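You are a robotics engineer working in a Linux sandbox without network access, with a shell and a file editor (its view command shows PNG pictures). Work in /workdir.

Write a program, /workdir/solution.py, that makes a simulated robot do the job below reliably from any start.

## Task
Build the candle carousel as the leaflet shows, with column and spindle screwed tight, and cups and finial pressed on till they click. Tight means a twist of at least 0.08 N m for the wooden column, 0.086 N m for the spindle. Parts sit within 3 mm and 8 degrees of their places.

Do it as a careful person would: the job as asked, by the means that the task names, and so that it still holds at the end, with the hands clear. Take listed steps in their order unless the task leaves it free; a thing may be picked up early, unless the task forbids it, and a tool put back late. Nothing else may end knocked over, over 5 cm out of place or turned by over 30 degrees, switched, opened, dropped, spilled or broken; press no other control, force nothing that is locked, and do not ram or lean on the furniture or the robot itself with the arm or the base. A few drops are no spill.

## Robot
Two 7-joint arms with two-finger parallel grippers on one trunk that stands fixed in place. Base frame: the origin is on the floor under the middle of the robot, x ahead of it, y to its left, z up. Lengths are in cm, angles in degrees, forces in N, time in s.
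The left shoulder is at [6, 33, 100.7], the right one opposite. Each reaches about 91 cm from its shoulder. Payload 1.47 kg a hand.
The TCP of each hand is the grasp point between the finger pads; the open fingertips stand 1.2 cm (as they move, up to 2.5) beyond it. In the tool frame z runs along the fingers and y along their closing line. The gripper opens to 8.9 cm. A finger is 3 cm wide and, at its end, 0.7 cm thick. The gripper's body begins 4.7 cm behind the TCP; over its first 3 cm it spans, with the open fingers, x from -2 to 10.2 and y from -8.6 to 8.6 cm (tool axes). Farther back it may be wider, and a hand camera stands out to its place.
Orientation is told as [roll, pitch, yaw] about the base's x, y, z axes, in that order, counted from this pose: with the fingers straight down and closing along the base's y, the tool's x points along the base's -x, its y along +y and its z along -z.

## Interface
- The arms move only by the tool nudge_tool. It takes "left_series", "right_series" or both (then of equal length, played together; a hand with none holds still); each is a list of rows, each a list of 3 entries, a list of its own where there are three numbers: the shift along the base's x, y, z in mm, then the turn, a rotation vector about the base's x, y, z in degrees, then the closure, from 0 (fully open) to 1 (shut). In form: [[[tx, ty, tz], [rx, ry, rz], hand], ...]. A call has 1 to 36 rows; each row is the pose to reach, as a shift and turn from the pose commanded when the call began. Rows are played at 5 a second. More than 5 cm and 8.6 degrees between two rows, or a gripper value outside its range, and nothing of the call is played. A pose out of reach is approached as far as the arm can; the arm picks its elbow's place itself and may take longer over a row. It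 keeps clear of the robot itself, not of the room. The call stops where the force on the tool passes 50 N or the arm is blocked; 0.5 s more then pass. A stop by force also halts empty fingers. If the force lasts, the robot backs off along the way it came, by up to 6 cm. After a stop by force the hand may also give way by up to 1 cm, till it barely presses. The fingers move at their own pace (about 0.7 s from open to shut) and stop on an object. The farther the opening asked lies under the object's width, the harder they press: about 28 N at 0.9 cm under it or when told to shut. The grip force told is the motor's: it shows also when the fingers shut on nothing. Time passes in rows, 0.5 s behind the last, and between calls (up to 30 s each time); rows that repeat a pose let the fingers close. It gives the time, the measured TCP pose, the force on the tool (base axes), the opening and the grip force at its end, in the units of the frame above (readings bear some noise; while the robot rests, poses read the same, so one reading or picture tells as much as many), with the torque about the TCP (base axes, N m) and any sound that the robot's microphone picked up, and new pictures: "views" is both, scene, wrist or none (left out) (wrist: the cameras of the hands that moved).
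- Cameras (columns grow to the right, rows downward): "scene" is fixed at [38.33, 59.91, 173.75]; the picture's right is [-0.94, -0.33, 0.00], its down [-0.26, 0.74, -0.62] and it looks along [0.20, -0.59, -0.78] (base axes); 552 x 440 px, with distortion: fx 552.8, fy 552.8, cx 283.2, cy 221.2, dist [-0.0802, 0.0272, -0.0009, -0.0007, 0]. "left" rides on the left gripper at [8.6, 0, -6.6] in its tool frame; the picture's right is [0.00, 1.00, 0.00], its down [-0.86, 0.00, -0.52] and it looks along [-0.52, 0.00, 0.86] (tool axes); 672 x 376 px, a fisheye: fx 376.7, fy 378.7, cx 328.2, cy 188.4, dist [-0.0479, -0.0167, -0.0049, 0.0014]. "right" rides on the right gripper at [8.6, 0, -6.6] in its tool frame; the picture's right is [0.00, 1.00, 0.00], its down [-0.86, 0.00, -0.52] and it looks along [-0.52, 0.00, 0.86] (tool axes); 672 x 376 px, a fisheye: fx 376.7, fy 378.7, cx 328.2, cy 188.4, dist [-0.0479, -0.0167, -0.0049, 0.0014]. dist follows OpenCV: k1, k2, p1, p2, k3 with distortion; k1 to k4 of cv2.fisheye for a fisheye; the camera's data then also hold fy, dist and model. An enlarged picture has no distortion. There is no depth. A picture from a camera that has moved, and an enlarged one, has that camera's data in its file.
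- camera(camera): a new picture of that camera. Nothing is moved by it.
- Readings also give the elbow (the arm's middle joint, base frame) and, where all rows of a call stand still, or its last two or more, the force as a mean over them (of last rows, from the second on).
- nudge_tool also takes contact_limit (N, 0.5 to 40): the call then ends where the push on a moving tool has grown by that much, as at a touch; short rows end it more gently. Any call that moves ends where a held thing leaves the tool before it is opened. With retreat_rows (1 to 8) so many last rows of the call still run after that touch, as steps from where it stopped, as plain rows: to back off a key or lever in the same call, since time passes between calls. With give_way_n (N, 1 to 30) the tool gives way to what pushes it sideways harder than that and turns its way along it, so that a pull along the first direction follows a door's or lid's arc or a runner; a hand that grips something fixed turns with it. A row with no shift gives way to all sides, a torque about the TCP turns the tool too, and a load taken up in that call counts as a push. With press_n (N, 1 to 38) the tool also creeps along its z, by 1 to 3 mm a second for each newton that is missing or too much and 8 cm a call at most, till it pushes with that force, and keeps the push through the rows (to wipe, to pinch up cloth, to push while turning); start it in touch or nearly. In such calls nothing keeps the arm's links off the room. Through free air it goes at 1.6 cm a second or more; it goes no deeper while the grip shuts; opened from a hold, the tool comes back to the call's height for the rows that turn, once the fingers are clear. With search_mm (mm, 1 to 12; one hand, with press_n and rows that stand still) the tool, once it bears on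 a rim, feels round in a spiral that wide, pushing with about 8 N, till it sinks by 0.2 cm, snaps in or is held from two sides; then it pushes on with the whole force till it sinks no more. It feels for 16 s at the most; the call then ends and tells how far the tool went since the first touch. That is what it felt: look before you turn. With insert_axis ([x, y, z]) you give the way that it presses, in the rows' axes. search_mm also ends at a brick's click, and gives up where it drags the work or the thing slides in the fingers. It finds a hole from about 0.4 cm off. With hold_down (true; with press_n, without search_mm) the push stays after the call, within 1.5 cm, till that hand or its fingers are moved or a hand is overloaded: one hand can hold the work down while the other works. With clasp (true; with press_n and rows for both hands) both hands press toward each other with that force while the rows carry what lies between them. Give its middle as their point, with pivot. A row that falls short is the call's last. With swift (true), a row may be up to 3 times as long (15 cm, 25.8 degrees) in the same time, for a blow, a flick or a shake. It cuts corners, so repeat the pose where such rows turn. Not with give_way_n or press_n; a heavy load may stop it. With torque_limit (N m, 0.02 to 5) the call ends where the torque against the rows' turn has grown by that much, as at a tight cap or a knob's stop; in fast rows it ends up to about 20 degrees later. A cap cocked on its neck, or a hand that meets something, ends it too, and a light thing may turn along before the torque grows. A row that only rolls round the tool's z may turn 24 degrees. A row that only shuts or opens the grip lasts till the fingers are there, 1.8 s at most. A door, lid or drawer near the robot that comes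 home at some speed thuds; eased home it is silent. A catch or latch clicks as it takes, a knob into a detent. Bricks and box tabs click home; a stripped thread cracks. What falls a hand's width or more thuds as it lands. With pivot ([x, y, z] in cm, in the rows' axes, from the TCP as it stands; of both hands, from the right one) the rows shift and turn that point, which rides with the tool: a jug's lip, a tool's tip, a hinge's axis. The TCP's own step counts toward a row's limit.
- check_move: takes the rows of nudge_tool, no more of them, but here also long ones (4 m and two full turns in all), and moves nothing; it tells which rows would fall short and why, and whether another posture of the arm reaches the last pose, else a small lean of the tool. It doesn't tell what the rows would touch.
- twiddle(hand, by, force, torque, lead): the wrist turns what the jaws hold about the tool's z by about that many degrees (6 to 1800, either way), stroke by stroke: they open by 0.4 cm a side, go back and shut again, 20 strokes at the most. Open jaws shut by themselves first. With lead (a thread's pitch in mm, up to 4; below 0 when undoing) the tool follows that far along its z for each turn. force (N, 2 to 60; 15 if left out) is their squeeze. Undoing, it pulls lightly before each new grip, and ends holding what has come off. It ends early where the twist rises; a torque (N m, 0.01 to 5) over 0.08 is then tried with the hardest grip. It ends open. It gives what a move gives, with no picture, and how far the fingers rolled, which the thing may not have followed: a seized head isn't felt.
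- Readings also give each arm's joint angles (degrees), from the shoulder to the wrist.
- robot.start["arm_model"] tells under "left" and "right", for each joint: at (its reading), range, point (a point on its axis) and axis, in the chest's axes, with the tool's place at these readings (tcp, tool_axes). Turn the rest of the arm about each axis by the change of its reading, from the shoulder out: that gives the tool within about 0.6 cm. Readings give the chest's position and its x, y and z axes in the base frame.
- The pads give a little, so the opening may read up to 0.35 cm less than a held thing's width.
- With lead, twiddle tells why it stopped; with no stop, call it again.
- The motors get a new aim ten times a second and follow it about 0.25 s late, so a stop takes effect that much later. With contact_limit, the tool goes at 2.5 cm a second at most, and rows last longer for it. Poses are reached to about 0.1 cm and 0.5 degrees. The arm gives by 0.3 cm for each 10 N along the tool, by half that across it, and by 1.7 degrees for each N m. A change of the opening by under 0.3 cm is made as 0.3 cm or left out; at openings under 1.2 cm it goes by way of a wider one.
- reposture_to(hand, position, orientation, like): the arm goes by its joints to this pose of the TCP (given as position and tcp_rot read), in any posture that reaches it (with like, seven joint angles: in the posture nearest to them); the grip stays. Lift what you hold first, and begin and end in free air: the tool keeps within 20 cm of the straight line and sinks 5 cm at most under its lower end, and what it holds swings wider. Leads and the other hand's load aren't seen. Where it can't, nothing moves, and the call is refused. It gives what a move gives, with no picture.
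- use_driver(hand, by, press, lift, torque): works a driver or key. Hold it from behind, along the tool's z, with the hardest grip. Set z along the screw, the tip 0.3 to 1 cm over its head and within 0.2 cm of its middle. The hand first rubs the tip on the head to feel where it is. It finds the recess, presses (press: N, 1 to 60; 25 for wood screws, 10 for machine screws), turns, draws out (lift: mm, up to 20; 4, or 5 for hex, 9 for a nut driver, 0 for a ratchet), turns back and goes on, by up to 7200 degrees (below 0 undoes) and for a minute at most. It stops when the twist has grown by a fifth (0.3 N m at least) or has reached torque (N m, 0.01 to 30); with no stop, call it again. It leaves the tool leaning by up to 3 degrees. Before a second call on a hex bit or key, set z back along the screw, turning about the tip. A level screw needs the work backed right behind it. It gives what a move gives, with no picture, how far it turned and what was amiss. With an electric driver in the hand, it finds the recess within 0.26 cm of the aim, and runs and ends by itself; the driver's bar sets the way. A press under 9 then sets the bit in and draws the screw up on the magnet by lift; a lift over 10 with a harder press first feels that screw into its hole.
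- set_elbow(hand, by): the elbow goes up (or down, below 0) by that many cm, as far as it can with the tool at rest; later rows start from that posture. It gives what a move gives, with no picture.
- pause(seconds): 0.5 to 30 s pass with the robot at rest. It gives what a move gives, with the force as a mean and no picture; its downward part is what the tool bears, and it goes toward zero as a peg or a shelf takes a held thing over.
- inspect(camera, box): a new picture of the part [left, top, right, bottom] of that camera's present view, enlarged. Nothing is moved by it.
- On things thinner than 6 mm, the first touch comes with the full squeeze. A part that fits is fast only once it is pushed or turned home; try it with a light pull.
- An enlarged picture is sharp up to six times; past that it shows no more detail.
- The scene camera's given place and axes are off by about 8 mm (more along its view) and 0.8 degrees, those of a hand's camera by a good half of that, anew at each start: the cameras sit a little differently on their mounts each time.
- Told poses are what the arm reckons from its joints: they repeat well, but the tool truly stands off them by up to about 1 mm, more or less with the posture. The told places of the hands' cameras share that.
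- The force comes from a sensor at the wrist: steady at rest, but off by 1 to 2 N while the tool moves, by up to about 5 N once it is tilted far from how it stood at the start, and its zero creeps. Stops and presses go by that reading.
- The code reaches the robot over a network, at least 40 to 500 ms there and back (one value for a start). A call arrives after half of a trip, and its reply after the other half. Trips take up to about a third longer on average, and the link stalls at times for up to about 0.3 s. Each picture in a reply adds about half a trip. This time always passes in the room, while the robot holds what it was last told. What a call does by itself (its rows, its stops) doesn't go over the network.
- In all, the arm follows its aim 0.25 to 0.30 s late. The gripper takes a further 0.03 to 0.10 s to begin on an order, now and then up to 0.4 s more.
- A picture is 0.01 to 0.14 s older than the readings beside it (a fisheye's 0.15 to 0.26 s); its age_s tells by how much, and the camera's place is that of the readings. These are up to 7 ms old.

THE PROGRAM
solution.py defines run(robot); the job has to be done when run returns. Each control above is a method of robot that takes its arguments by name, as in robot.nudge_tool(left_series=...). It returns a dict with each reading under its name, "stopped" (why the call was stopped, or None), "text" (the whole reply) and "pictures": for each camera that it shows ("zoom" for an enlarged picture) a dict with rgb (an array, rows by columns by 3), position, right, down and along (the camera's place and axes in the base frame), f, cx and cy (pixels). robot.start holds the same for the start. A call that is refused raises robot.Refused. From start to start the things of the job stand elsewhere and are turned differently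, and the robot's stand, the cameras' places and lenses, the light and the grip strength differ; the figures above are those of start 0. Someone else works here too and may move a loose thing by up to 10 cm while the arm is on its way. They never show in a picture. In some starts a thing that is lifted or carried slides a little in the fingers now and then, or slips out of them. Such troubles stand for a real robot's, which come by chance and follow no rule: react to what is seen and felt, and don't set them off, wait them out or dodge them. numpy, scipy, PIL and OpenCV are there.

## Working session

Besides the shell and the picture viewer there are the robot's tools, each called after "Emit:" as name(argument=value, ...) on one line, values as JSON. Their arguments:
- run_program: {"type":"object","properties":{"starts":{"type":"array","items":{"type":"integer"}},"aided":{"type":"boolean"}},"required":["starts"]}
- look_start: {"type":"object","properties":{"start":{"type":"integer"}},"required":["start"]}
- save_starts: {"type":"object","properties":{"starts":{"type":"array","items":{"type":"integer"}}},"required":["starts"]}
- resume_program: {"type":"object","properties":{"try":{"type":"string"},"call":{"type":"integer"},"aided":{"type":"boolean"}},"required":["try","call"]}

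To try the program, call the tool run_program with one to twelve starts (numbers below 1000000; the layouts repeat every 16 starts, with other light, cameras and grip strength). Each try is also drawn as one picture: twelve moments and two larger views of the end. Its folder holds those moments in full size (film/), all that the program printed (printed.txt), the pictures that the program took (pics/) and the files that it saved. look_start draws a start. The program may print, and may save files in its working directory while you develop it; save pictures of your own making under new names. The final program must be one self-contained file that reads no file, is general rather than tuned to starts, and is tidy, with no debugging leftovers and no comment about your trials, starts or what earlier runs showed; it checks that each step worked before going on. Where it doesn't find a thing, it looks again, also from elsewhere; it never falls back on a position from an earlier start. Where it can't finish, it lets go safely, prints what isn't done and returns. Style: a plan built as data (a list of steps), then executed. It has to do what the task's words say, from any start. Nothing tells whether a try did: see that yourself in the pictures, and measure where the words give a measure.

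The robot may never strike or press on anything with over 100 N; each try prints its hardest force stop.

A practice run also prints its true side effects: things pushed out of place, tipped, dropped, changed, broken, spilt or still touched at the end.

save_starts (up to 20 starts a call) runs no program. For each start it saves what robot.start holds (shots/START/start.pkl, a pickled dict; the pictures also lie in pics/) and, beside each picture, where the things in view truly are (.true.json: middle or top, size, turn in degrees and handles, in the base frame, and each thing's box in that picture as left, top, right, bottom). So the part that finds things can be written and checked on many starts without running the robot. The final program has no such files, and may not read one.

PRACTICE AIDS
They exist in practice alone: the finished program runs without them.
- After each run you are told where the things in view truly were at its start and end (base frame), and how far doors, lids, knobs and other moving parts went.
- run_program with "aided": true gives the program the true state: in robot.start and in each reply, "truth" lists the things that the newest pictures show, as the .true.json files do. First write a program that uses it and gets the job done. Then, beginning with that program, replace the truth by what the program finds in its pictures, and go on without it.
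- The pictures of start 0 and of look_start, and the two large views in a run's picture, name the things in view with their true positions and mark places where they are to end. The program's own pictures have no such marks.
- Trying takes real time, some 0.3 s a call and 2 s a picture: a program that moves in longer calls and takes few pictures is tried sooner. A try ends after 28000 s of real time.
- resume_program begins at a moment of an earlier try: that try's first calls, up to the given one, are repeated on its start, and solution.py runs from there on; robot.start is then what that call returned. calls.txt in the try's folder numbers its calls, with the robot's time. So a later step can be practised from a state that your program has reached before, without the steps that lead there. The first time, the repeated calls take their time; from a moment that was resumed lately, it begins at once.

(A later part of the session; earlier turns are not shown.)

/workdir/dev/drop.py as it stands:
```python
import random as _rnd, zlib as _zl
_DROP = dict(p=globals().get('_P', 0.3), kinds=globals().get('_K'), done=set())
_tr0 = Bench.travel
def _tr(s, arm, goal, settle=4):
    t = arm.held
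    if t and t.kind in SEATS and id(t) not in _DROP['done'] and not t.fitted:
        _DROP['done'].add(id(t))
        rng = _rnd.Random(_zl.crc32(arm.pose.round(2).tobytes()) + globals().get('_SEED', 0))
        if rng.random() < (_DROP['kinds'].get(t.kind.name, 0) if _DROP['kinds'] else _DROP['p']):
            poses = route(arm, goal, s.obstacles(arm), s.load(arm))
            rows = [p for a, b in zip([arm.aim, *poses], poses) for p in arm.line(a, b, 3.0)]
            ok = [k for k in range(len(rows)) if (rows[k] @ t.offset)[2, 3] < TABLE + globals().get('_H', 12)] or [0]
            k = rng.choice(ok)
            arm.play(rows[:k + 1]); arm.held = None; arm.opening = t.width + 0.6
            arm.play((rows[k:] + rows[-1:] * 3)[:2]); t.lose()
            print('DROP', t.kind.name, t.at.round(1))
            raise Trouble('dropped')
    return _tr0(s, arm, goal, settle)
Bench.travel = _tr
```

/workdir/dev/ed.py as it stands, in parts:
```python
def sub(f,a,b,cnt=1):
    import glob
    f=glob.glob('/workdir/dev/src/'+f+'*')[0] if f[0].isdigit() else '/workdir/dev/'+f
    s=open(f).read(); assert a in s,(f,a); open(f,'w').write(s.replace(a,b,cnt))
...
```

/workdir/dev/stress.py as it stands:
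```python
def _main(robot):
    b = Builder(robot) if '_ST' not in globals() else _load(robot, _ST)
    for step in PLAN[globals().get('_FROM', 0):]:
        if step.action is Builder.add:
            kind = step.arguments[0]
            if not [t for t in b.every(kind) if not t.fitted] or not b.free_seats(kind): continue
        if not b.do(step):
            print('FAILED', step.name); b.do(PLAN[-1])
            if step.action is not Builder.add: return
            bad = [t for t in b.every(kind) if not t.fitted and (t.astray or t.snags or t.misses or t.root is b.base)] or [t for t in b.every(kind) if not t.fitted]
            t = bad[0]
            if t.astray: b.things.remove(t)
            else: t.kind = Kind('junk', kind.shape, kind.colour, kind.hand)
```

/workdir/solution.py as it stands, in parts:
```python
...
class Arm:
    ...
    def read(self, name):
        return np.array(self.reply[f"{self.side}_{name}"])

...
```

```bash
cd /workdir && cat dev/src/70_build.py; cat dev/shim.py
```

```text
# ---------------------------------------------------------------- the work

ATTEMPTS = 5
TWIST = 0.14                    # N m, well over what counts as tight


class Builder(Handler):
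    """The steps of the job."""

    def get_ready(self):
        for arm in self.arms.values():
            arm.unwind()

    # The base

    def free_site(self):
        """The place nearest to the work site that the base can be drawn to in a straight line."""
        here = self.base.at[:2]
        cloud = self.cloud(self.group(self.base))[:, :2] - here
        room = np.minimum(10.9, norm(cloud, axis=1) - 0.05)
        sites = [WORK_SITE + (dx, dy) for dx in np.arange(0, 20, 0.5) for dy in np.arange(-15, 5, 0.5)]
        for site in sorted(sites, key=lambda site: norm(site - WORK_SITE)):
            way = site - here
            along = np.clip(cloud @ way / max(way @ way, 1e-6), 0, 1)
            if (norm(cloud - np.outer(along, way), axis=1) > room).all():
                return site
        return here

    def draw_base_near(self, turn):
        """Takes the base by its stud to where both hands reach it, turning it by so much at the most."""
        base = self.base
        self.seek(base)
        for _ in range(3):
            site = self.free_site()
            if norm(site - WORK_SITE) > norm(base.at[:2] - WORK_SITE) - 1.5 and not base.carrier:
                return
            yaw = bearing(base.pose[:3, 0])
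            goal = upright((*site, TABLE), yaw + np.clip(wrap(WORK_YAW - yaw, BASE.repeat), -turn, turn))
            arm = self.take(base, [goal])
            start, end = arm.aim, goal @ inv(base.offset)
            end[2, 3] = start[2, 3]
            arm.move(shifted(start, 0.5 * UP), shifted(end, 0.5 * UP), end, pace=1.0)
            self.let_go(arm, None)
            base.astray, turn = True, 0
            self.seek(base)

    def calibrate(self, side):
        """Finds how the hand's camera truly sits, from views of the base."""
        arm = self.take_turn(side)
        views = [self.view_from(arm, self.base.at + (0, aside, 2), 12 + abs(aside), *way) for aside, *way in
                 ((10, 34, 0, 30), (-10, 34, 0, 30), (0, 23, 70, 15), (0, 23, 0, 0), (0, 23, -70, 15))]
        mount, pose, miss = solve_mount(views, BASE.shape, self.base.pose)
        print("   mount", mount[:3, 3], turn_between(np.eye(4), mount), pose[:3, 3], bearing(pose[:3, 0]), miss)  #D
        if miss > 1.5 or abs(pose[2, 3] - TABLE) > 0.4:
            raise Trouble(f"the {side} camera's views of the base disagree")
        arm.mount, self.base.pose = mount, pose

    # Putting it in

    def free_seats(self, kind):
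        """The seats for that kind that are still empty, each as (host, pose on the host)."""
        host_kind, offsets = SEATS[kind]
        taken = [thing.at for thing in self.every(kind) if thing.fitted]
        return [(host, offset) for host in self.every(host_kind) for offset in offsets
                if all(norm((host.pose @ offset)[:3, 3] - at) > 1.5 for at in taken)]

    def goals(self, kind, host, offset):
        """The poses in which a part fills its seat."""
        return [host.pose @ offset @ turned(0, 0, yaw) for yaw in ([0] if kind is VANE else range(0, 360, 15))]

    def update_host(self, views, host, mouth, without):
        """Corrects the carousel's place by where the views show the host; mouth is the point that matters."""
        riders = [thing for thing in self.group(host) if thing is not without]
        firm = [thing for thing in riders if thing.kind not in (TREE, VANE)]
        spin = {BASE: 3, COLUMN: 15, HUB: 25}.get(host.kind, 0)
        for span, spin in ((0.6, spin), (2.0, spin and max(spin, 15))):
            found = self.measure(views, riders if host.kind is HUB else firm, (span, span, 0.3, 0, 0, spin),
                                 frame(mouth if host is self.base else host.at))
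            if host.kind is HUB:
                screens = self.screens(riders) + [(VANE.shape.solids, found.pose @ vane.offset) for vane in riders[1:]]
                found = fit(views, [(HUB.shape, found.pose)], (0.2, 0.2, 0.3, 1, 1, 0.5), screens)
            if found.holds(0.45, 0.05):
                break
        else:
            self.base.astray = True
            raise Trouble(f"the {host.kind.name} can't be made out")
        seat = host.carrier.pose @ SEATS[HUB][1][0] if host.kind is HUB else host.pose
        self.base.pose = shifted(self.base.pose, (found.pose - seat)[:3, 3])
        host.pose = found.pose

    def line_up(self, arm, host, seat):
        """Brings the held part straight over its seat, by what the camera shows of both."""
        thing, kind = arm.held, arm.held.kind

        def hover():
            return shifted(host.pose @ seat, (kind.entry + HOVER) * UP) @ inv(thing.offset)

        back = 0 if kind is VANE else kind.shape.cloud[:, 0].max() + 0.3
        stand = shifted(hover(), polar(-back, bearing(hover()[:3, 0])))
        lift = lift_needed(arm, stand, kind.width, self.cloud([thing]), 0.5, [(kind.shape, thing.offset)])
        self.travel(arm, stand if lift <= 0 and arm.manages(stand) else hover())
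        mouth = apply(host.pose @ seat, (0, 0, kind.entry))
        close = self.update_held(arm)
        wide = arm.look([mouth], 8 if host.kind is BASE else 4)
        self.update_host([wide, close], host, mouth, thing)
        arm.move(hover(), pace=1.0, settle=4)
        arm.move(hover())

    def set_in(self, arm, goal):
        """Lowers the held part into its seat, coaxing it where it catches on the rim."""
        thing, (low, high) = arm.held, arm.held.kind.proud

        def lower(force):
            arm.move(shifted(goal, -0.4 * UP) @ inv(thing.offset), pace=0.2, contact_limit=force)

        for coax, argument in ((lower, 3), (lower, 4), (self.update_held, arm), (arm.feel_in, 3),
                               (arm.push, 5), (arm.push, 8)):
            if thing.at[2] - goal[2, 3] > high:
                coax(argument)
                print("  ", coax.__name__[:2], round(thing.at[2] - goal[2, 3], 2))  #D
        arm.ease_off()
        if not low < thing.at[2] - goal[2, 3] < high + 0.05:
            arm.move(shifted(arm.aim, (thing.kind.entry + 1) * UP), pace=0.6, settle=2)
            raise Trouble(f"the {thing.kind.name} did not go in")

    def press_home(self, arm, most=31):
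        """Pushes harder and harder till the click is heard."""
        for force in (7, 12, 17, 21, *range(25, most, 3), most, most):
            arm.push(force)
            if arm.held.fast:
                arm.push(15)
                break
        arm.ease_off()
        print("   pressed", force)  #D

    def regrip(self, arm, goal):
        """Takes the part, which stands in its seat, anew with the tool at the goal."""
        thing, pose = arm.held, arm.held.pose
        arm.set_fingers(thing.kind.width + PLAY)
        arm.move(goal, pace=0.5, settle=4)
        arm.move(goal)
        thing.pose = pose
        arm.set_fingers(0)

    def press_on(self, arm):
        """Presses the finial home; with the shut fingertips on its point, if they slide down its sides."""
        thing = arm.held
        self.press_home(arm, 25)
        if not thing.fast:
            poses = [upright(thing.at + 2.7 * UP) @ grip_pose(FINIAL, bearing(arm.pose[:3, 0]), tilt) for tilt in TILTS]
            thing.width = 0.0
            self.regrip(arm, max(poses, key=arm.manages))
            self.press_home(arm)

    def screw_tight(self, arm):
        thing = arm.held
        straight = upright(thing.at) @ grip_pose(thing.kind, bearing(arm.pose[:3, 0]), 0)
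        if norm(turn_between(arm.pose, straight)) > 1.5 or norm((straight - arm.pose)[:3, 3] * [1, 1, 0.3]) > 0.15:
            self.regrip(arm, straight)
        arm.opening = thing.kind.width + PLAY
        for _ in range(4):
            arm.command("twiddle", hand=arm.side, by=1800, lead=1.0, torque=TWIST)
            if "rose to the torque" in arm.reply["text"]:
                thing.fast = True
                break
        arm.roll(arm.read("joint angles")[6] / 2)

    def check(self, arm, thing, seat):
        """Makes sure by a new picture that the part, let go, stands in its seat."""
        kind, host = thing.kind, thing.carrier
        view = arm.look(thing.cloud, 5 if host is self.base else 3)
        found = self.measure([view], [thing], (0.6, 0.6, 1.2, 7, 7, min(kind.repeat, 15)))
        if not found.holds(0.5):
            thing.lose()
            raise Trouble(f"the {kind.name} is not in its seat")
        thing.pose = found.pose
        self.update_host([view], host, thing.at, thing)
        if host is self.base:
            yaw = wrap(bearing(apply(inv(host.pose), found.pose[:3, 3])) - bearing(seat[:3, 3]))
            host.pose = host.pose @ turned(0, 0, np.clip(yaw, -6, 6))
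        thing.pose = found.pose
        off, lean = (thing.offset - seat)[:3, 3], lean_of(thing.offset)
        print("   ck", off, round(lean, 1), round(found.quality, 2))  #D
        if norm(off[:2]) > 0.45 or abs(off[2]) > 0.45 or lean > 7:
            raise Trouble(f"the {kind.name} does not sit right")

    def add(self, kind, fasten):
        """Takes a part to a free seat, sets it in, fastens it if it has to be, and checks it."""
        thing = min((thing for thing in self.every(kind) if not thing.fitted),
                    key=lambda thing: -1 if isinstance(thing.carrier, Arm) or thing.root is self.base else thing.snags)
        self.seek(self.base)
        host, seat = self.free_seats(kind)[0]
        if fasten and thing.carrier is host and norm(thing.at - (host.pose @ seat)[:3, 3]) < kind.proud[1] + 0.1:
            arm = self.take(thing, [thing.pose])
        else:
            arm = self.take(thing, self.goals(kind, host, seat))
            arm.move(shifted(arm.aim, 2.5 * UP), pace=0.6)
            seat = inv(host.pose) @ self.best_goal(arm, thing, inv(thing.offset), self.goals(kind, host, seat))[1]
            self.line_up(arm, host, seat)
            thing.fast = False
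            self.set_in(arm, host.pose @ seat)
        if fasten:
            fasten(self, arm)
        self.let_go(arm, host)
        self.check(arm, thing, seat)
        if fasten and not thing.fast:
            raise Trouble(f"the {kind.name} is not fast yet")
        droop = frame(turn=(0, 2.7 if kind is VANE else 0, 0))
        thing.offset, thing.fitted = upright(seat[:3, 3], bearing(thing.offset[:3, 0])) @ droop, True

    def do(self, step):
        """Does a step, trying anew from where things stand when it goes wrong. Tells whether it worked."""
        for _ in range(ATTEMPTS):
            try:
                step.action(self, *step.arguments)
                return True
            except Trouble as trouble:
                print(f"{step.name}: {trouble}")
        return False


@dataclass
class Step:
    name: str
    action: object
    arguments: tuple = ()


def add(count, kind, fasten=None):
    return [Step(kind.name + (f" {k + 1}" if count > 1 else ""), Builder.add, (kind, fasten)) for k in range(count)]


PLAN = [
    Step("arms to their places", Builder.get_ready),
    Step("find the base", Builder.survey, ("right", [BASE], MIDDLE)),
    Step("right camera", Builder.calibrate, ("right",)),
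    Step("find the right side's parts", Builder.survey, ("right", [HOLDER, HUB, DISC, FINIAL], RIGHT_SIDE)),
    Step("left camera", Builder.calibrate, ("left",)),
    Step("find the left side's parts", Builder.survey, ("left", [RACK, TREE], LEFT_SIDE)),
    Step("base within reach", Builder.draw_base_near, (22,)),
    *add(3, TREE),
    Step("base to the work site", Builder.draw_base_near, (0,)),
    *add(3, CUP, Builder.press_home),
    *add(1, COLUMN, Builder.screw_tight),
    *add(1, DISC),
    *add(1, SPINDLE, Builder.screw_tight),
    *add(3, CANDLE),
    *add(1, HUB),
    *add(6, VANE),
    *add(1, FINIAL, Builder.press_on),
    Step("hands clear", Builder.empty_hands),
]


def carry_out(builder, steps):
    for number, step in enumerate(steps):
        if not builder.do(step):
            print("Not done:", ", ".join(step.name for step in steps[number:-1]))
            builder.do(steps[-1])
            return


def run(robot):
    carry_out(Builder(robot), PLAN)


import pickle as _pk, time as _tm, re as _re
np.set_printoptions(precision=2, suppress=True, linewidth=170)
class _Spy:
    def __init__(s, r): s.r = r; s.start = r.start; s.Refused = r.Refused; s.n = globals().get('_CALL0', 0); s.z = 0
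    def __getattr__(s, name):
        def call(**a):
            r = getattr(s.r, name)(**a); s.n += 1
            if name == 'inspect':
                r['pictures']['zoom']['id'] = s.z; _TRUTH[s.z] = r.get('truth'); s.z += 1
                return r
            k = a.get('hand') or ('left' if 'left_series' in a else 'right')
            if k + '_position' in r:
                extra = [x.replace(' hand): the force on the tool changed by as much as was asked', ' touch').replace("; the commanded pose now lies on the row's line, as far along as the tool got", '')[:330] for x in r['text'].split('\n') if not x.startswith(('left_', 'right_', 'chest', 'time_s', 'pictures', 'left joints', 'right joints'))]
                o = {x: (len(y) if x.endswith('series') else y) for x, y in a.items() if x not in ('hand', 'like', 'position', 'orientation')}
                print(f'  #{s.n}', name[:5], *[f'{x[:7]}={y}' for x, y in o.items()], 't', r['time_s'], r[k + '_position'], r[k + '_tcp_rot'], 'F', r[k + '_wrist_force'], 'T', r[k + '_ft_torque'], 'g', r[k + '_finger_gap'], *extra, 'q', [round(x) for x in r[k + '_joint angles']])
            return r
        return call
_FITS = []; _TRUTH = {}
_NAMES = {'base': 'carousel base', 'tree': 'wooden tree', 'cup': 'candle cup', 'column': 'carousel column', 'disc': 'scalloped disc', 'spindle': 'spindle', 'candle': 'slim candle', 'hub': 'vane hub', 'vane': 'vane', 'finial': 'finial'}
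def _true(views, name, pose):
    L = _TRUTH.get(views[0].id) or []
    L = L.get('things', []) if isinstance(L, dict) else L
    L = [t for t in L if name in _NAMES and t['name'].endswith(_NAMES[name]) and 'centre' in t]
    if not L: return ''
    c = _KINDS[name].shape.cloud; mid = apply(pose, (c.max(0) + c.min(0)) / 2)
    t = min(L, key=lambda t: norm(t['centre'] - mid))
    return '' if norm(t['centre'] - mid) > 3 else f"TRUE dxy {(mid - t['centre'])[:2]} z {t['foot_top_z']} yaw {t['yaw']} tilt {t['tilt']}"

_fit0, _vinit = fit, View.__init__
def _vi(s, picture, mount, gap):
    _vinit(s, picture, mount, gap); s.id = picture.get('id'); s.gap0 = gap
View.__init__ = _vi
_KINDS = {k.name: k for k in list(globals().values()) if isinstance(k, Kind)}
def _nm(o): return next((n for n, k in _KINDS.items() if k.shape is o or k.shape.solids is o), None)
def fit(views, bodies, span, screens=(), axes=None):
    f = _fit0(views, bodies, span, screens, axes)
    _FITS.append(dict(views=[(v.id, inv(v.told) @ v.pose, v.gap0) for v in views], bodies=[(_nm(a), b) for a, b in bodies], span=span, screens=[(_nm(a), b) for a, b in screens], axes=axes, out=(f.pose, f.quality, f.seen)))
    ax = np.eye(3) if axes is None else axes[:3, :3]
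    if not _QUIET: print(f'    fit{len(_FITS) - 1} v{[v.id for v in views]}', _nm(bodies[0][0]), f.pose[:3, 3], 'd', (f.pose - bodies[0][1])[:3, 3] @ ax, (turn_between(bodies[0][1], f.pose) @ ax).round(1), 'q %.2f seen %.2f' % (f.quality, f.seen), _true(views, _nm(bodies[0][0]), f.pose))
    return f
_QUIET = []
_det0, _look0 = Bench.detect, Arm.look
def _det(s, *a, **k):
    _QUIET.append(1)
    try: return _det0(s, *a, **k)
    finally: _QUIET.pop()
Bench.detect = _det
_w0 = Bench.weigh
def _w(s, *a, **k):
    _QUIET.append(1)
    try: return _w0(s, *a, **k)
    finally: _QUIET.pop()
Bench.weigh = _w
def _look(s, *a, **k):
    aim, read = s.aim, s.pose
    v = _look0(s, *a, **k)
    if norm((v.tool - aim)[:3, 3]) > 0.2: print(f'    look v{v.id} cam-aim', (v.tool - aim)[:3, 3], turn_between(aim, v.tool))
    return v
Arm.look = _look
def _dump(b):
    ix = lambda c: None if c is None else c.side if isinstance(c, Arm) else b.things.index(c)
    return dict(things=[(t.kind.name, ix(t.carrier), {k: v for k, v in vars(t).items() if k not in ('kind', 'carrier')}) for t in b.things],
                arms={k: (a.mount, a.opening, ix(a.held), {x: (np.zeros((376, 672, 0)) if x == 'rgb' else y) for x, y in a.lens.items()}) for k, a in b.arms.items()})
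def _load(robot, st):
    robot.start['pictures'] = {k: v[3] for k, v in st['arms'].items()}
    b = Builder(robot); b.things = []
    for n, c, v in st['things']:
        t = Thing(_KINDS.get(n, VANE), None); t.astray = False; vars(t).update(v); b.things.append(t)
    for t, (n, c, v) in zip(b.things, st['things']):
        t.carrier = None if c is None else b.arms[c] if isinstance(c, str) else b.things[c]
    for k, (m, o, h, _) in st['arms'].items():
        a = b.arms[k]; a.mount, a.opening, a.held = m, o, None if h is None else b.things[h]
    b.base = b.things[0]
    for t, (n, c, v) in zip(b.things, st['things']):
        if 'fitted' not in v: t.fitted = t.rides_on(b.base)
    return b
_run0 = run
_STATES = {}
def run(robot):
    spy = _Spy(robot); t0 = _tm.time()
    do0 = Builder.do
    def do(s, step):
        i = next((i for i, x in enumerate(PLAN) if x is step), -1)
        _STATES[i] = dict(_dump(s), call=spy.n)
        print(f'== step {i} {step.name} call {spy.n} real {_tm.time() - t0:.0f} cpu {_tm.process_time():.0f}')
        return do0(s, step)
    Builder.do = do
    try:
        _main(spy) if '_main' in globals() else _run0(spy)
    finally:
        for c in ('left', 'right', 'scene'): _TRUTH['end' + c] = robot.camera(camera=c).get('truth')
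        _pk.dump(dict(fits=_FITS, states=_STATES, truth=_TRUTH), open('dump.pkl', 'wb'))
        print(f'== end real {_tm.time() - t0:.0f} cpu {_tm.process_time():.0f} pics {spy.z}', '\n' + ' ' * 3000)
```

```bash
cd /workdir && cat dev/ed.py; cat > dev/final.sh <<'E'
#!/bin/bash
cd /workdir; cat dev/src/*.py | grep -v '#D$' > solution.py; python3 -c "import runpy;runpy.run_path('solution.py')"; wc solution.py
awk 'length>120{print FILENAME": "FNR": "length": "$0}' solution.py
python3 - <<'P'
import ast,re,collections
src=open('/workdir/solution.py').read(); t=ast.parse(src)
words=collections.Counter(re.findall(r'[A-Za-z_]\w*',re.sub(r'""".*?"""|#.*?\n','\n',src,flags=re.S)))
for n in ast.walk(t):
    if isinstance(n,(ast.FunctionDef,ast.ClassDef)) and words[n.name]<2 and n.name!='run': print('unused def',n.name)
    if isinstance(n,(ast.Import,ast.ImportFrom)):
        for a in n.names:
            if words[a.asname or a.name]<2: print('unused import',a.name)
    if isinstance(n,ast.FunctionDef):
        st={x.id for x in ast.walk(n) if isinstance(x,ast.Name) and isinstance(x.ctx,ast.Store)}|{a.arg for a in n.args.args}
        ld={x.id for x in ast.walk(n) if isinstance(x,ast.Name) and isinstance(x.ctx,ast.Load)}
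        for v in st-ld-{'_','self'}: print('unused local',n.name,v)
for n in t.body:
    if isinstance(n,ast.Assign):
        for x in n.targets:
            if isinstance(x,ast.Name) and words[x.id]<2: print('unused const',x.id)
st={x.attr for x in ast.walk(t) if isinstance(x,ast.Attribute) and isinstance(x.ctx,ast.Store)}
ld={x.attr for x in ast.walk(t) if isinstance(x,ast.Attribute) and isinstance(x.ctx,ast.Load)}
print('attrs',st-ld)
print('triple blank', [src[:m.start()].count('\n') for m in re.finditer(r'\n\n\n\n',src)])
P
E
chmod +x dev/final.sh; dev/final.sh
```

```text
def sub(f,a,b,cnt=1):
    import glob
    f=glob.glob('/workdir/dev/src/'+f+'*')[0] if f[0].isdigit() else '/workdir/dev/'+f
    s=open(f).read(); assert a in s,(f,a); open(f,'w').write(s.replace(a,b,cnt))
def between(f,a,b,new):
    """replace from the start of a up to the start of b (or the end)"""
    import glob
    f=glob.glob('/workdir/dev/src/'+f+'*')[0] if f[0].isdigit() else '/workdir/dev/'+f
    s=open(f).read(); i=s.index(a); j=s.index(b,i+1) if b else len(s); open(f,'w').write(s[:i]+new+s[j:])
 1705 10258 83544 solution.py
solution.py: 1173: 125:             found = fit(near, [(kind.shape, pose)], span * np.r_[1, 1, 1, 14, 14, min(kind.repeat / 2.5, 24)], screens, axes)
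solution.py: 1198: 122:                 close = [self.view_from(arm, middle, norm(kind.middle) + 4, 24, side + turn / 2, 0) for side in (-70, 70)]
solution.py: 1199: 121:                 fits = self.weigh(close, kind, [pose for found in fits[:8] for pose in kind.lookalikes(found.pose)], 0.9)
attrs set()
triple blank []
```

```bash
cd /workdir && W=230 ./sd '029_start40' | head -60; grep -h -B3 -A3 "stopped by force\|passes 50\|force on the tool passed" runs/029_start45/printed.txt | cut -c1-330 | head -20
```

```text
##### 029_start40
18 candle 2 #272: g5 | the cup can't be made out ck
  #137 nudge left_se=3 t 332.6 [66.91, -0.17, 79.63] [0.1, 9.1, 157.6] F [1.9, -0.9, 9.3] T [-0.01, -0.04, -0.02] g 1.95 q [16, 50, 19, 76, -20, 48, 17]
  #138 nudge left_se=3 t 333.8 [66.88, -0.16, 79.54] [0.1, 9.0, 157.6] F [1.8, -0.9, 15.2] T [-0.04, -0.05, -0.02] g 1.95 q [16, 51, 18, 76, -20, 48, 17]
  #139 nudge left_se=3 t 335.1 [66.92, -0.19, 79.51] [-0.1, 8.2, 157.7] F [1.5, -0.6, 19.0] T [-0.04, -0.01, -0.03] g 1.95 q [16, 51, 18, 74, -20, 50, 17]
  #140 nudge left_se=3 t 336.2 [66.76, -0.12, 79.01] [-0.1, 8.1, 157.7] F [-0.4, 0.2, -0.8] T [0.03, 0.1, -0.01] g 1.95 heard: snap stops so far: 1, the hardest at 50 N stopped in row 3 (left hand): the force on the tool passed its limit at 50 N (the readings are from after the stop); the commanded pose is now the measured one q
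  #141 nudge left_se=3 t 337.5 [66.72, -0.1, 79.01] [0.0, 9.1, 157.8] F [1.4, -0.5, 13.3] T [0.09, 0.21, -0.02] g 1.95 stops so far: 1, the hardest at 50 N q [16, 51, 18, 76, -20, 47, 18]
  #142 nudge left_se=3 t 338.9 [66.77, -0.12, 79.01] [0.0, 7.8, 157.8] F [1.3, 0.0, 2.7] T [0.01, -0.02, -0.03] g 1.95 stops so far: 1, the hardest at 50 N q [16, 52, 18, 74, -20, 49, 17]
   pressed 25
```

```bash
cd /workdir && awk '/== step 18/,/== step 19/' runs/029_start40/printed.txt | cut -c1-210
```

```text
== step 18 candle 2 call 272 real 1066 cpu 22
   plan candle 4.59 (75, 5)
  #273 nudge left_se=24 t 808.4 [74.24, 17.99, 85.84] [0.1, 4.8, 173.3] F [-0.7, -0.2, -0.3] T [0.03, -0.13, 0.01] g 3.89 q [13, 49, 0, 63, 0, 63, 6]
    fit133 v[68] candle [74.25 18.05 74.64] d [-0.01  0.02  0.04] [-0. -0.  0.] q 0.95 seen 0.80 TRUE dxy [-0.05  0.03] z [74.6, 82.2] yaw -82.0 tilt 0
  #275 nudge left_se=1 t 810.0 [74.23, 17.98, 85.85] [-0.1, 5.2, 172.8] F [-1.3, -0.3, -0.6] T [0.04, -0.21, 0.02] g 2.67 q [13, 49, 0, 64, -1, 62, 6]
  #276 nudge left_se=8 contact=6 t 812.2 [74.21, 18.02, 81.83] [-0.1, 5.2, 172.8] F [-1.3, 0.0, -0.4] T [0.0, -0.2, 0.01] g 2.67 q [13, 51, 0, 67, -1, 57, 6]
  #277 nudge left_se=2 t 813.4 [74.2, 18.02, 81.82] [-0.1, 5.2, 172.8] F [-1.3, 0.1, -0.3] T [0.0, -0.2, 0.01] g 1.39 q [13, 51, 0, 67, -1, 57, 6]
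  #278 nudge left_se=5 t 815.0 [74.16, 18.04, 84.33] [-0.1, 5.2, 172.8] F [-0.9, 0.3, -0.7] T [-0.05, -0.16, 0.0] g 1.39 q [13, 50, 0, 66, -1, 60, 6]
  #279 nudge left_se=19 t 819.5 [53.89, 1.96, 87.77] [-0.1, 5.2, 163.8] F [-0.9, 0.7, -0.2] T [-0.09, -0.16, 0.0] g 1.39 q [29, 21, 5, 106, -5, 48, 20]
  #280 nudge left_se=5 t 821.3 [53.99, 1.94, 86.77] [0.0, 5.2, 163.8] F [-0.5, 0.2, -0.3] T [-0.03, -0.1, 0.0] g 1.39 q [29, 22, 5, 106, -5, 47, 20]
    fit134 v[69] candle [54.01  1.97 79.56] d [-0.03  0.03 -0.02] [-0.3 -0.1 -0. ] q 0.90 seen 0.68 TRUE dxy [-0.09  0.07] z [79.5, 87.1] yaw -91.0 tilt 0
    fit135 v[70, 69] cup [54.57  2.29 75.16] d [-0.38  0.61  0.02] [-0.  0. -0.] q 0.11 seen 0.83 
    fit136 v[70, 69] cup [56.17  3.8  75.14] d [1.22 2.11 0.  ] [-0.  0.  0.] q 0.24 seen 1.00 
candle 2: the cup can't be made out
  #283 nudge left_se=36 t 829.8 [58.16, 38.71, 103.76] [-0.1, 0.7, -171.5] F [-0.9, 0.3, -0.7] T [-0.06, -0.14, 0.01] g 1.39 q [4, 8, -11, 95, 2, 76, 1]
  #284 nudge left_se=4 t 831.2 [58.82, 44.16, 103.7] [0.0, 0.1, -168.0] F [-0.7, -0.1, -0.6] T [0.01, -0.12, 0.01] g 1.39 q [0, 12, -14, 91, 3, 77, -2]
  #285 nudge left_se=1 t 832.0 [58.8, 44.14, 103.69] [0.0, 0.1, -168.0] F [-0.8, -0.2, -0.8] T [0.02, -0.13, 0.01] g 1.39 q [0, 12, -14, 91, 3, 77, -2]
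  #286 nudge right_s=30 t 838.9 [57.8, -10.33, 104.7] [0.2, 20.3, -156.5] F [-0.3, -0.9, -0.1] T [0.16, -0.02, 0.06] g 8.87 q [16, 2, 8, 109, -1, 49, 1]
  #288 nudge right_s=15 t 842.6 [58.03, 1.43, 104.65] [0.2, 20.0, -145.9] F [-0.3, -1.0, 0.1] T [0.16, -0.01, 0.05] g 8.87 q [22, 14, 13, 94, -4, 53, 2]
   detect base [59.33 -1.97 73.89] [0.04 0.03 0.01] 0.82 0.66 0.82 0.66
  #290 nudge right_s=33 t 852.0 [58.91, -44.26, 103.79] [0.0, 0.2, 168.0] F [-0.2, 0.1, -0.3] T [-0.01, 0.0, 0.0] g 8.87 q [-4, 12, -9, 90, 2, 77, -1]
  #291 nudge left_se=5 t 853.6 [58.7, 44.24, 106.21] [0.0, 0.1, -168.0] F [-0.6, 0.0, -0.7] T [-0.01, -0.1, 0.0] g 1.39 q [0, 12, -14, 86, 3, 82, -2]
  #292 nudge left_se=31 t 860.5 [54.87, 4.52, 87.62] [-0.1, 5.0, 151.8] F [-0.7, -0.2, -0.5] T [0.03, -0.14, 0.03] g 1.39 q [24, 20, 7, 108, -4, 47, 5]
  #293 nudge left_se=5 t 862.1 [54.88, 4.47, 86.72] [-0.1, 5.0, 151.8] F [-0.8, 0.0, -0.3] T [-0.01, -0.13, 0.02] g 1.39 q [24, 21, 7, 108, -4, 46, 5]
    fit140 v[73] candle [54.88  4.54 79.5 ] d [-0.02 -0.01  0.03] [0.1 0.2 0. ] q 0.94 seen 0.68 TRUE dxy [-0.02  0.02] z [79.5, 87.1] yaw -103.0 tilt 0
    fit141 v[74, 73] cup [56.04  4.06 75.11] d [ 0.21 -0.03  0.11] [0. 0. 0.] q 0.96 seen 1.00 
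  #296 nudge left_se=6 t 864.4 [56.09, 4.01, 86.79] [-0.1, 5.0, 151.3] F [-0.6, 0.0, -1.0] T [-0.02, -0.11, 0.01] g 1.39 q [24, 23, 7, 105, -4, 47, 4]
  #297 nudge left_se=1 t 865.2 [55.99, 3.97, 86.75] [-0.1, 5.0, 151.3] F [-0.4, -0.4, -0.3] T [0.05, -0.08, 0.02] g 1.39 q [24, 23, 7, 105, -4, 47, 4]
  #298 nudge left_se=19 contact=3 t 869.7 [56.0, 4.0, 83.5] [-0.1, 5.0, 151.3] F [-0.6, 0.0, -0.1] T [0.0, -0.1, 0.01] g 1.39 stopped in row 19 (left touch q [26, 26, 4, 106, -3, 43, 4]
   lo -0.09
  #299 nudge left_se=2 t 871.3 [56.0, 4.0, 83.5] [-0.1, 5.0, 151.8] F [-0.6, 0.3, -0.3] T [-0.05, -0.11, 0.01] g 2.67 q [26, 26, 4, 106, -3, 43, 4]
  #300 nudge left_se=8 t 873.5 [55.99, 3.99, 87.45] [-0.1, 5.0, 151.8] F [-0.7, 0.0, -0.5] T [0.0, -0.11, 0.01] g 2.67 q [26, 22, 4, 104, -3, 48, 4]
    fit142 v[75] candle [56.02  4.05 76.32] d [ 0.02 -0.01  0.04] [ 0.1  0.  -0. ] q 0.95 seen 0.78 TRUE dxy [0.01 0.03] z [76.3, 83.9] yaw -103.0 tilt 0
    fit143 v[75] cup [56.03  4.05 75.11] d [-0.01 -0.01 -0.  ] [0. 0. 0.] q 0.96 seen 0.70 
   ck [-0.01  0.   -0.04] 0.0 0.95
== step 19 candle 3 call 301 real 1138 cpu 25
```

View /workdir/runs/029_start40/film.png

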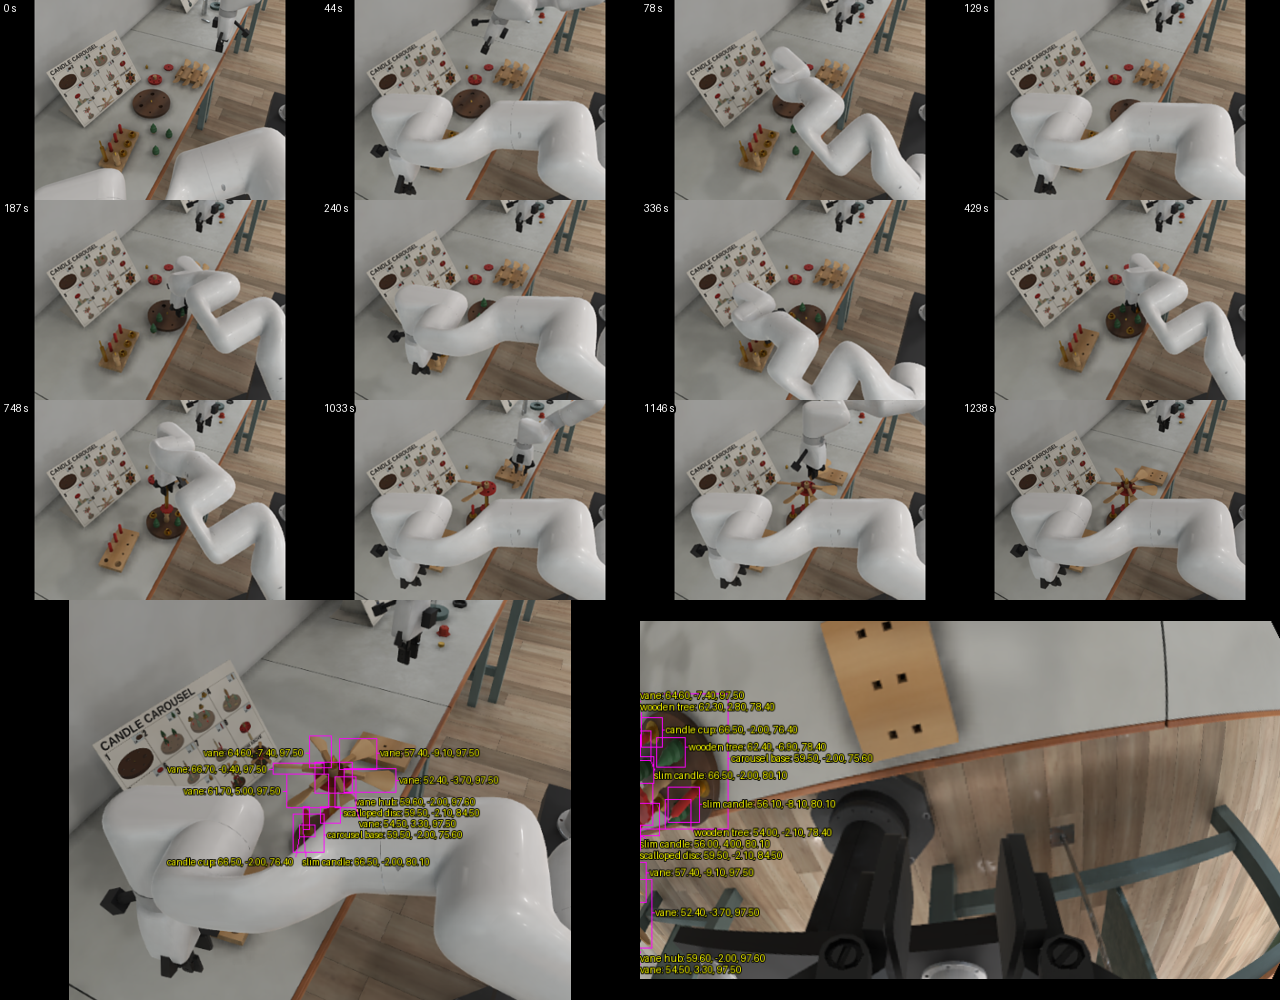

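```bash
cd /workdir && awk '/== step 14/,/== step 18/' runs/029_start40/printed.txt | grep -E "==|twidd|fit|ck" | cut -c1-520; ls runs/029_start40
```

```text
== step 14 column call 197 real 578 cpu 17
    fit111 v[51] column [67.55 27.18 75.05] d [ 0.02 -0.    0.05] [ 0.  -0.1 -0. ] q 0.83 seen 0.81 
    fit112 v[52] column [58.86 -1.71 79.17] d [ 0.03  0.   -0.01] [ 0.  -0.1 -0. ] q 0.82 seen 0.76 
    fit113 v[53, 52] base [59.88 -2.49 74.08] d [-0.13  0.06 -0.12] [-0.  -0.   1.6] q 0.87 seen 0.39 TRUE dxy [-0.02  0.01] z [74.0, 77.2] yaw -80.0 tilt 0
  #211 twidd by=1800 lead=1.0 torque=0.14 t 536.4 [59.67, -2.47, 83.89] [0.4, -0.1, 25.0] F [-1.1, 0.1, -0.4] T [-0.03, -0.18, 0.01] g 3.57 fingers rolled: 1030.0 strokes: 8 stopped: the twist at the wrist rose to the torque asked for q [12, 46, 31, 78, -25, 63, -108]
    fit114 v[54] column [59.8  -2.38 76.12] d [ 0.12  0.08 -0.1 ] [-0.2 -0.2 -0. ] q 0.86 seen 1.00 
    fit115 v[54] base [59.81 -2.36 74.05] d [-0.07  0.12 -0.03] [-0.   0.  -3.5] q 0.95 seen 0.46 TRUE dxy [0.01 0.04] z [74.0, 77.2] yaw -84.0 tilt 0
   ck [-0.01 -0.02  0.07] 0.2 0.86
== step 15 disc call 215 real 697 cpu 18
    fit116 v[55] disc [ 76.05 -40.1   73.93] d [ 0.    0.04 -0.07] [-0.  -0.   0.4] q 0.89 seen 1.00 TRUE dxy [-0.15  0.2 ] z [74.0, 74.9] yaw -115.0 tilt 0
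    fit117 v[56] disc [57.28 -4.06 87.78] d [-0.04 -0.02  0.03] [ 0.  -0.2 -0. ] q 0.84 seen 0.97 TRUE dxy [-0.22  0.04] z [87.9, 88.8] yaw -41.0 tilt 0
    fit118 v[57, 56] column [59.65 -2.29 76.01] d [-0.15  0.08 -0.04] [-0.   0.  -0.1] q 0.93 seen 1.00 
    fit119 v[58] disc [59.65 -2.34 85.67] d [-0.01 -0.    0.02] [-0.  -0.5 -0. ] q 0.85 seen 0.97 TRUE dxy [-0.25  0.06] z [85.8, 86.7] yaw -41.0 tilt 0
    fit120 v[59] disc [59.56 -2.36 83.89] d [0.08 0.   0.03] [ 0.5 -0.9  0.1] q 0.93 seen 0.86 TRUE dxy [-0.25  0.04] z [84.0, 84.9] yaw -41.0 tilt 0
    fit121 v[59] column [59.65 -2.31 75.98] d [-0.   -0.02 -0.03] [-0. -0.  0.] q 0.89 seen 0.33 
   ck [ 0.09  0.04 -0.08] 0.7 0.93
== step 16 spindle call 235 real 744 cpu 19
    fit122 v[60] spindle [72.81 27.94 74.69] d [-0.07  0.01  0.09] [0.  0.1 0. ] q 0.94 seen 0.87 
    fit123 v[61] spindle [58.78 -1.91 88.02] d [ 0.21  0.02 -0.09] [-0.1  0.6  0. ] q 0.95 seen 0.70 
    fit124 v[62, 61] column [59.77 -2.37 75.98] d [ 0.12 -0.06  0.  ] [ 0.  0. -0.] q 0.89 seen 0.32 
  #250 twidd by=1800 lead=1.0 torque=0.14 t 680.3 [59.5, -2.23, 96.91] [0.6, 0.5, -26.5] F [-0.8, 0.3, -0.6] T [-0.04, -0.14, 0.01] g 2.49 fingers rolled: 1080.0 strokes: 7 q [12, 41, 37, 65, -24, 82, -161]
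  #251 twidd by=1800 lead=1.0 torque=0.14 t 747.6 [59.45, -2.11, 96.67] [0.3, -0.5, -26.8] F [-1.0, 0.0, -0.5] T [0.0, -0.15, 0.01] g 2.49 fingers rolled: 1080.0 strokes: 7 q [11, 40, 37, 68, -23, 79, -162]
  #252 twidd by=1800 lead=1.0 torque=0.14 t 767.0 [59.53, -2.05, 96.67] [-0.2, -0.1, 136.6] F [-0.5, -0.2, -0.9] T [0.04, -0.08, 0.01] g 2.49 fingers rolled: 11.0 strokes: 2 stopped: the twist at the wrist rose to the torque asked for q [27, 36, 10, 67, -6, 77, -7]
    fit125 v[63] spindle [59.55 -2.02 85.03] d [-0.14  0.1  -0.42] [-0.1  0.  -0. ] q 0.94 seen 1.00 
    fit126 v[63] column [59.5  -2.05 76.04] d [-0.27  0.32  0.06] [-0.  -0.  -5.6] q 0.87 seen 0.31 
   ck [-0.06 -0.03 -0.06] 0.6 0.94
== step 17 candle 1 call 256 real 1029 cpu 20
    fit127 v[64] candle [74.92 13.09 74.62] d [-0.03  0.01  0.02] [-0.  0.  0.] q 0.91 seen 0.78 TRUE dxy [-0.07 -0.03] z [74.6, 82.2] yaw -82.0 tilt 0
    fit128 v[65] candle [67.07  0.13 79.51] d [-0.01 -0.   -0.03] [-0.   0.5 -0. ] q 0.96 seen 0.69 TRUE dxy [0.08 0.06] z [79.5, 87.1] yaw 163.0 tilt 0
    fit129 v[66, 65] cup [66.95 -0.99 75.06] d [ 0.62 -0.45  0.03] [ 0.  0. -0.] q 0.14 seen 0.96 TRUE dxy [0.45 1.01] z [75.0, 77.8] yaw 166.0 tilt 0
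    fit130 v[66, 65] cup [66.5  -1.97 75.12] d [ 0.17 -1.44  0.08] [ 0. -0. -0.] q 0.97 seen 1.00 TRUE dxy [0.   0.03] z [75.0, 77.8] yaw 166.0 tilt 0
    fit131 v[67] candle [66.5  -1.97 76.33] d [-0.05 -0.01  0.03] [-0.   0.2 -0. ] q 0.95 seen 0.78 TRUE dxy [-0.01  0.04] z [76.3, 83.9] yaw 163.0 tilt 0
    fit132 v[67] cup [66.51 -1.97 75.14] d [0.01 0.01 0.03] [ 0. -0.  0.] q 0.98 seen 0.70 TRUE dxy [0.01 0.03] z [75.0, 77.8] yaw 166.0 tilt 0
   ck [ 0.01  0.01 -0.06] 0.1 0.95
== step 18 candle 2 call 272 real 1066 cpu 22
calls.txt
dump.pkl
film
film.png
pics
printed.txt
solution.py
```

```bash
cd /workdir && for d in runs/029_* runs/02[0-8]_*; do awk -v d=$d '/== step 14/{s=14} /== step 16/{s=16} /== step 17/{s=17} /twidd/{match($0,/rolled: [0-9.]+/); t=t" "s":"substr($0,RSTART+8,RLENGTH-8)} s==17&&/fit.* cup /{match($0,/ d \[[^]]*\]/); print d, t, substr($0,RSTART,RLENGTH); exit}' $d/printed.txt; done | head -50
```

```text
runs/029_start40  14:1030.0 16:1080.0 16:1080.0 16:11.0  d [ 0.62 -0.45  0.03]
runs/029_start41  14:1030.0 16:1070.0 16:1070.0 16:20.0  d [-0.13  0.56  0.07]
runs/029_start42  14:1029.0 16:1060.0 16:1080.0 16:20.0  d [0.16 0.65 0.01]
runs/029_start43  14:1029.0 16:1060.0 16:1080.0 16:20.0  d [ 0.23 -0.69  0.  ]
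runs/029_start44  14:1030.0 16:1060.0 16:1080.0 16:21.0  d [ 0.38 -0.61  0.11]
runs/029_start45  14:1070.0 14:2.0 16:1060.0 16:1080.0 16:31.0  d [ 0.28 -0.69 -0.07]
runs/029_start46  14:1031.0 16:1080.0 16:1080.0 16:2.0  d [-0.08  0.66  0.06]
runs/029_start47  14:1029.0 16:1060.0 16:1080.0 16:20.0  d [-0.02  0.66  0.11]
runs/029_start48  14:1028.0 16:1060.0 16:1080.0 16:37.0  d [-0.26  0.62  0.13]
runs/029_start53  14:1029.0 16:1070.0 16:1080.0 16:41.0  d [-0.1   0.52  0.14]
runs/021_start22   d [ 0.01 -0.16  0.11]
runs/022_start20   d [-0.   -0.02  0.13]
runs/023_start15  14:1030.0 16:1070.0 16:1070.0 16:21.0  d [ 0.21 -0.75  0.13]
runs/023_start17  14:1028.0 16:1080.0 16:1080.0 16:1.0  d [-0.14  0.35  0.09]
runs/023_start24  14:1080.0 14:1.0 14:1.0 16:1150.0 16:1004.0  d [ 0.06 -0.06  0.07]
runs/023_start30  14:1070.0 14:1.0 16:1070.0 16:1080.0 16:10.0  d [ 0.45 -0.67  0.01]
runs/023_start35  14:1040.0 16:1070.0 16:1070.0 16:34.0  d [ 0.28 -0.77  0.09]
runs/023_start39  14:1031.0 16:1080.0 16:1080.0 16:2.0  d [0.07 0.53 0.04]
runs/027_start32  14:1029.0 16:1080.0 16:1080.0 16:17.0  d [-0.18  0.6   0.1 ]
runs/027_start33  14:1070.0 14:1.0 16:1060.0 16:1090.0 16:10.0  d [-0.12  0.65  0.13]
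runs/027_start34  14:1029.0 16:1060.0 16:1080.0 16:21.0  d [ 0.19  0.6  -0.01]
runs/027_start36  14:1040.0 16:1070.0 16:1070.0 16:21.0  d [ 0.22 -0.74  0.14]
runs/027_start38  14:1070.0 14:1.0 16:1070.0 16:1080.0 16:10.0  d [ 0.29 -0.77  0.12]
```

```bash
cd /workdir && grep -l "torque_limit" runs/*/solution.py | head; ls runs | tr '\n' ' '; cat dev/rs.py dev/rs2.sh; sed -n 205,215p runs/029_start40/calls.txt | cut -c1-200;  sed -n 249,256p runs/029_start40/calls.txt | cut -c1-200
```

```text
002_start1 003_start0 004_start0 005_start0 006_start0 007_start0 008_start0 009_start0 009_start13 009_start9 010_start0 010_start13 010_start9 011_start0 012_start0 013_start0 013_start13 013_start2 013_start9 014_start0 015_start0 016_start1 016_start10 016_start11 016_start12 016_start14 016_start3 016_start4 016_start5 016_start6 016_start7 016_start8 016_start9 017_start6 018_start6 019_start16 019_start18 019_start19 019_start20 019_start21 019_start22 019_start23 019_start25 019_start26 019_start27 019_start28 019_start29 020_start23 021_start22 022_start20 023_start15 023_start17 023_start24 023_start30 023_start35 023_start39 024_start39 025_start39 026_start39 027_start32 027_start33 027_start34 027_start36 027_start37 027_start38 028_start38 029_start40 029_start41 029_start42 029_start43 029_start44 029_start45 029_start46 029_start47 029_start48 029_start53 # rs.py run step [last_step|extra.py] : build a solution that resumes at that step
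import sys,glob,pickle,subprocess
d=sorted(glob.glob('/workdir/runs/'+sys.argv[1]))[-1]; step=int(sys.argv[2]); x=sys.argv[3] if len(sys.argv)>3 else '999'
st=pickle.load(open(d+'/dump.pkl','rb'))['states'][step]
code=f"_ST=_pk.loads({pickle.dumps(st)!r})\n_CALL0={st['call']}\n"
if x.isdigit(): code+=f"""
def _main(robot):
    b=_load(robot,_ST)
    carry_out(b,PLAN[{step}:{int(x)+1}])
"""
else: code+=open(x).read()
open('/workdir/dev/_extra.py','w').write(code)
subprocess.run(['/workdir/dev/mk.sh','_extra.py']); print('try',d.split('/')[-1],'call',st['call'])
#!/bin/bash
# rs2.sh RUN STEP P SEED : resume a stress run
cd /workdir/dev
(echo "_P=${3:-0.22}; _SEED=${4:-1}; _H=40; _FROM=$2"; cat drop.py stress.py) > _drop.py; python3 rs.py $1 $2 _drop.py
205 462.3 s nudge_tool
206 462.4 s inspect
207 462.6 s inspect
208 464.8 s nudge_tool
209 465.6 s nudge_tool
210 469.5 s nudge_tool
211 536.4 s twiddle
212 538.5 s nudge_tool
213 539.6 s nudge_tool
214 541.8 s nudge_tool
215 541.8 s inspect
249 620.3 s nudge_tool
250 680.3 s twiddle
251 747.6 s twiddle
252 767.0 s twiddle
253 768.3 s nudge_tool
254 769.3 s nudge_tool
255 771.5 s nudge_tool
256 771.6 s inspect
```

```bash
cd /workdir && cat > solution.py <<'E'
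def run(robot):
    def go(tag, rows, **k):
        r = robot.nudge_tool(left_series=rows, **k)
        print(tag, r['left_position'], r['left_tcp_rot'], 'F', r['left_wrist_force'], 'T', r['left_ft_torque'], r['left_finger_gap'], r['stopped'], [l for l in r['text'].splitlines() if 'heard' in l])
    o = 1 - 2.9 / 8.9
    go('down', [[[0, 0, -5 * k], [0, 0, 0], o] for k in range(1, 9)] + [[[0, 0, -40], [0, 0, 0], o]] * 4)
    go('open', [[[0, 0, 0], [0, 0, 0], o]] * 5)
    go('shut', [[[0, 0, 0], [0, 0, 0], 1]] * 6)
    go('still', [[[0, 0, 0], [0, 0, 0], 1]] * 6)
    for k in range(14):
        go('turn', [[[0, 0, 0], [0, 0, -1.0], 1]] * 5)
    go('open', [[[0, 0, 0], [0, 0, 0], o]] * 5)
    go('open', [[[0, 0, 0], [0, 0, 0], o]] * 5)
E
```

```text
(no output)
```

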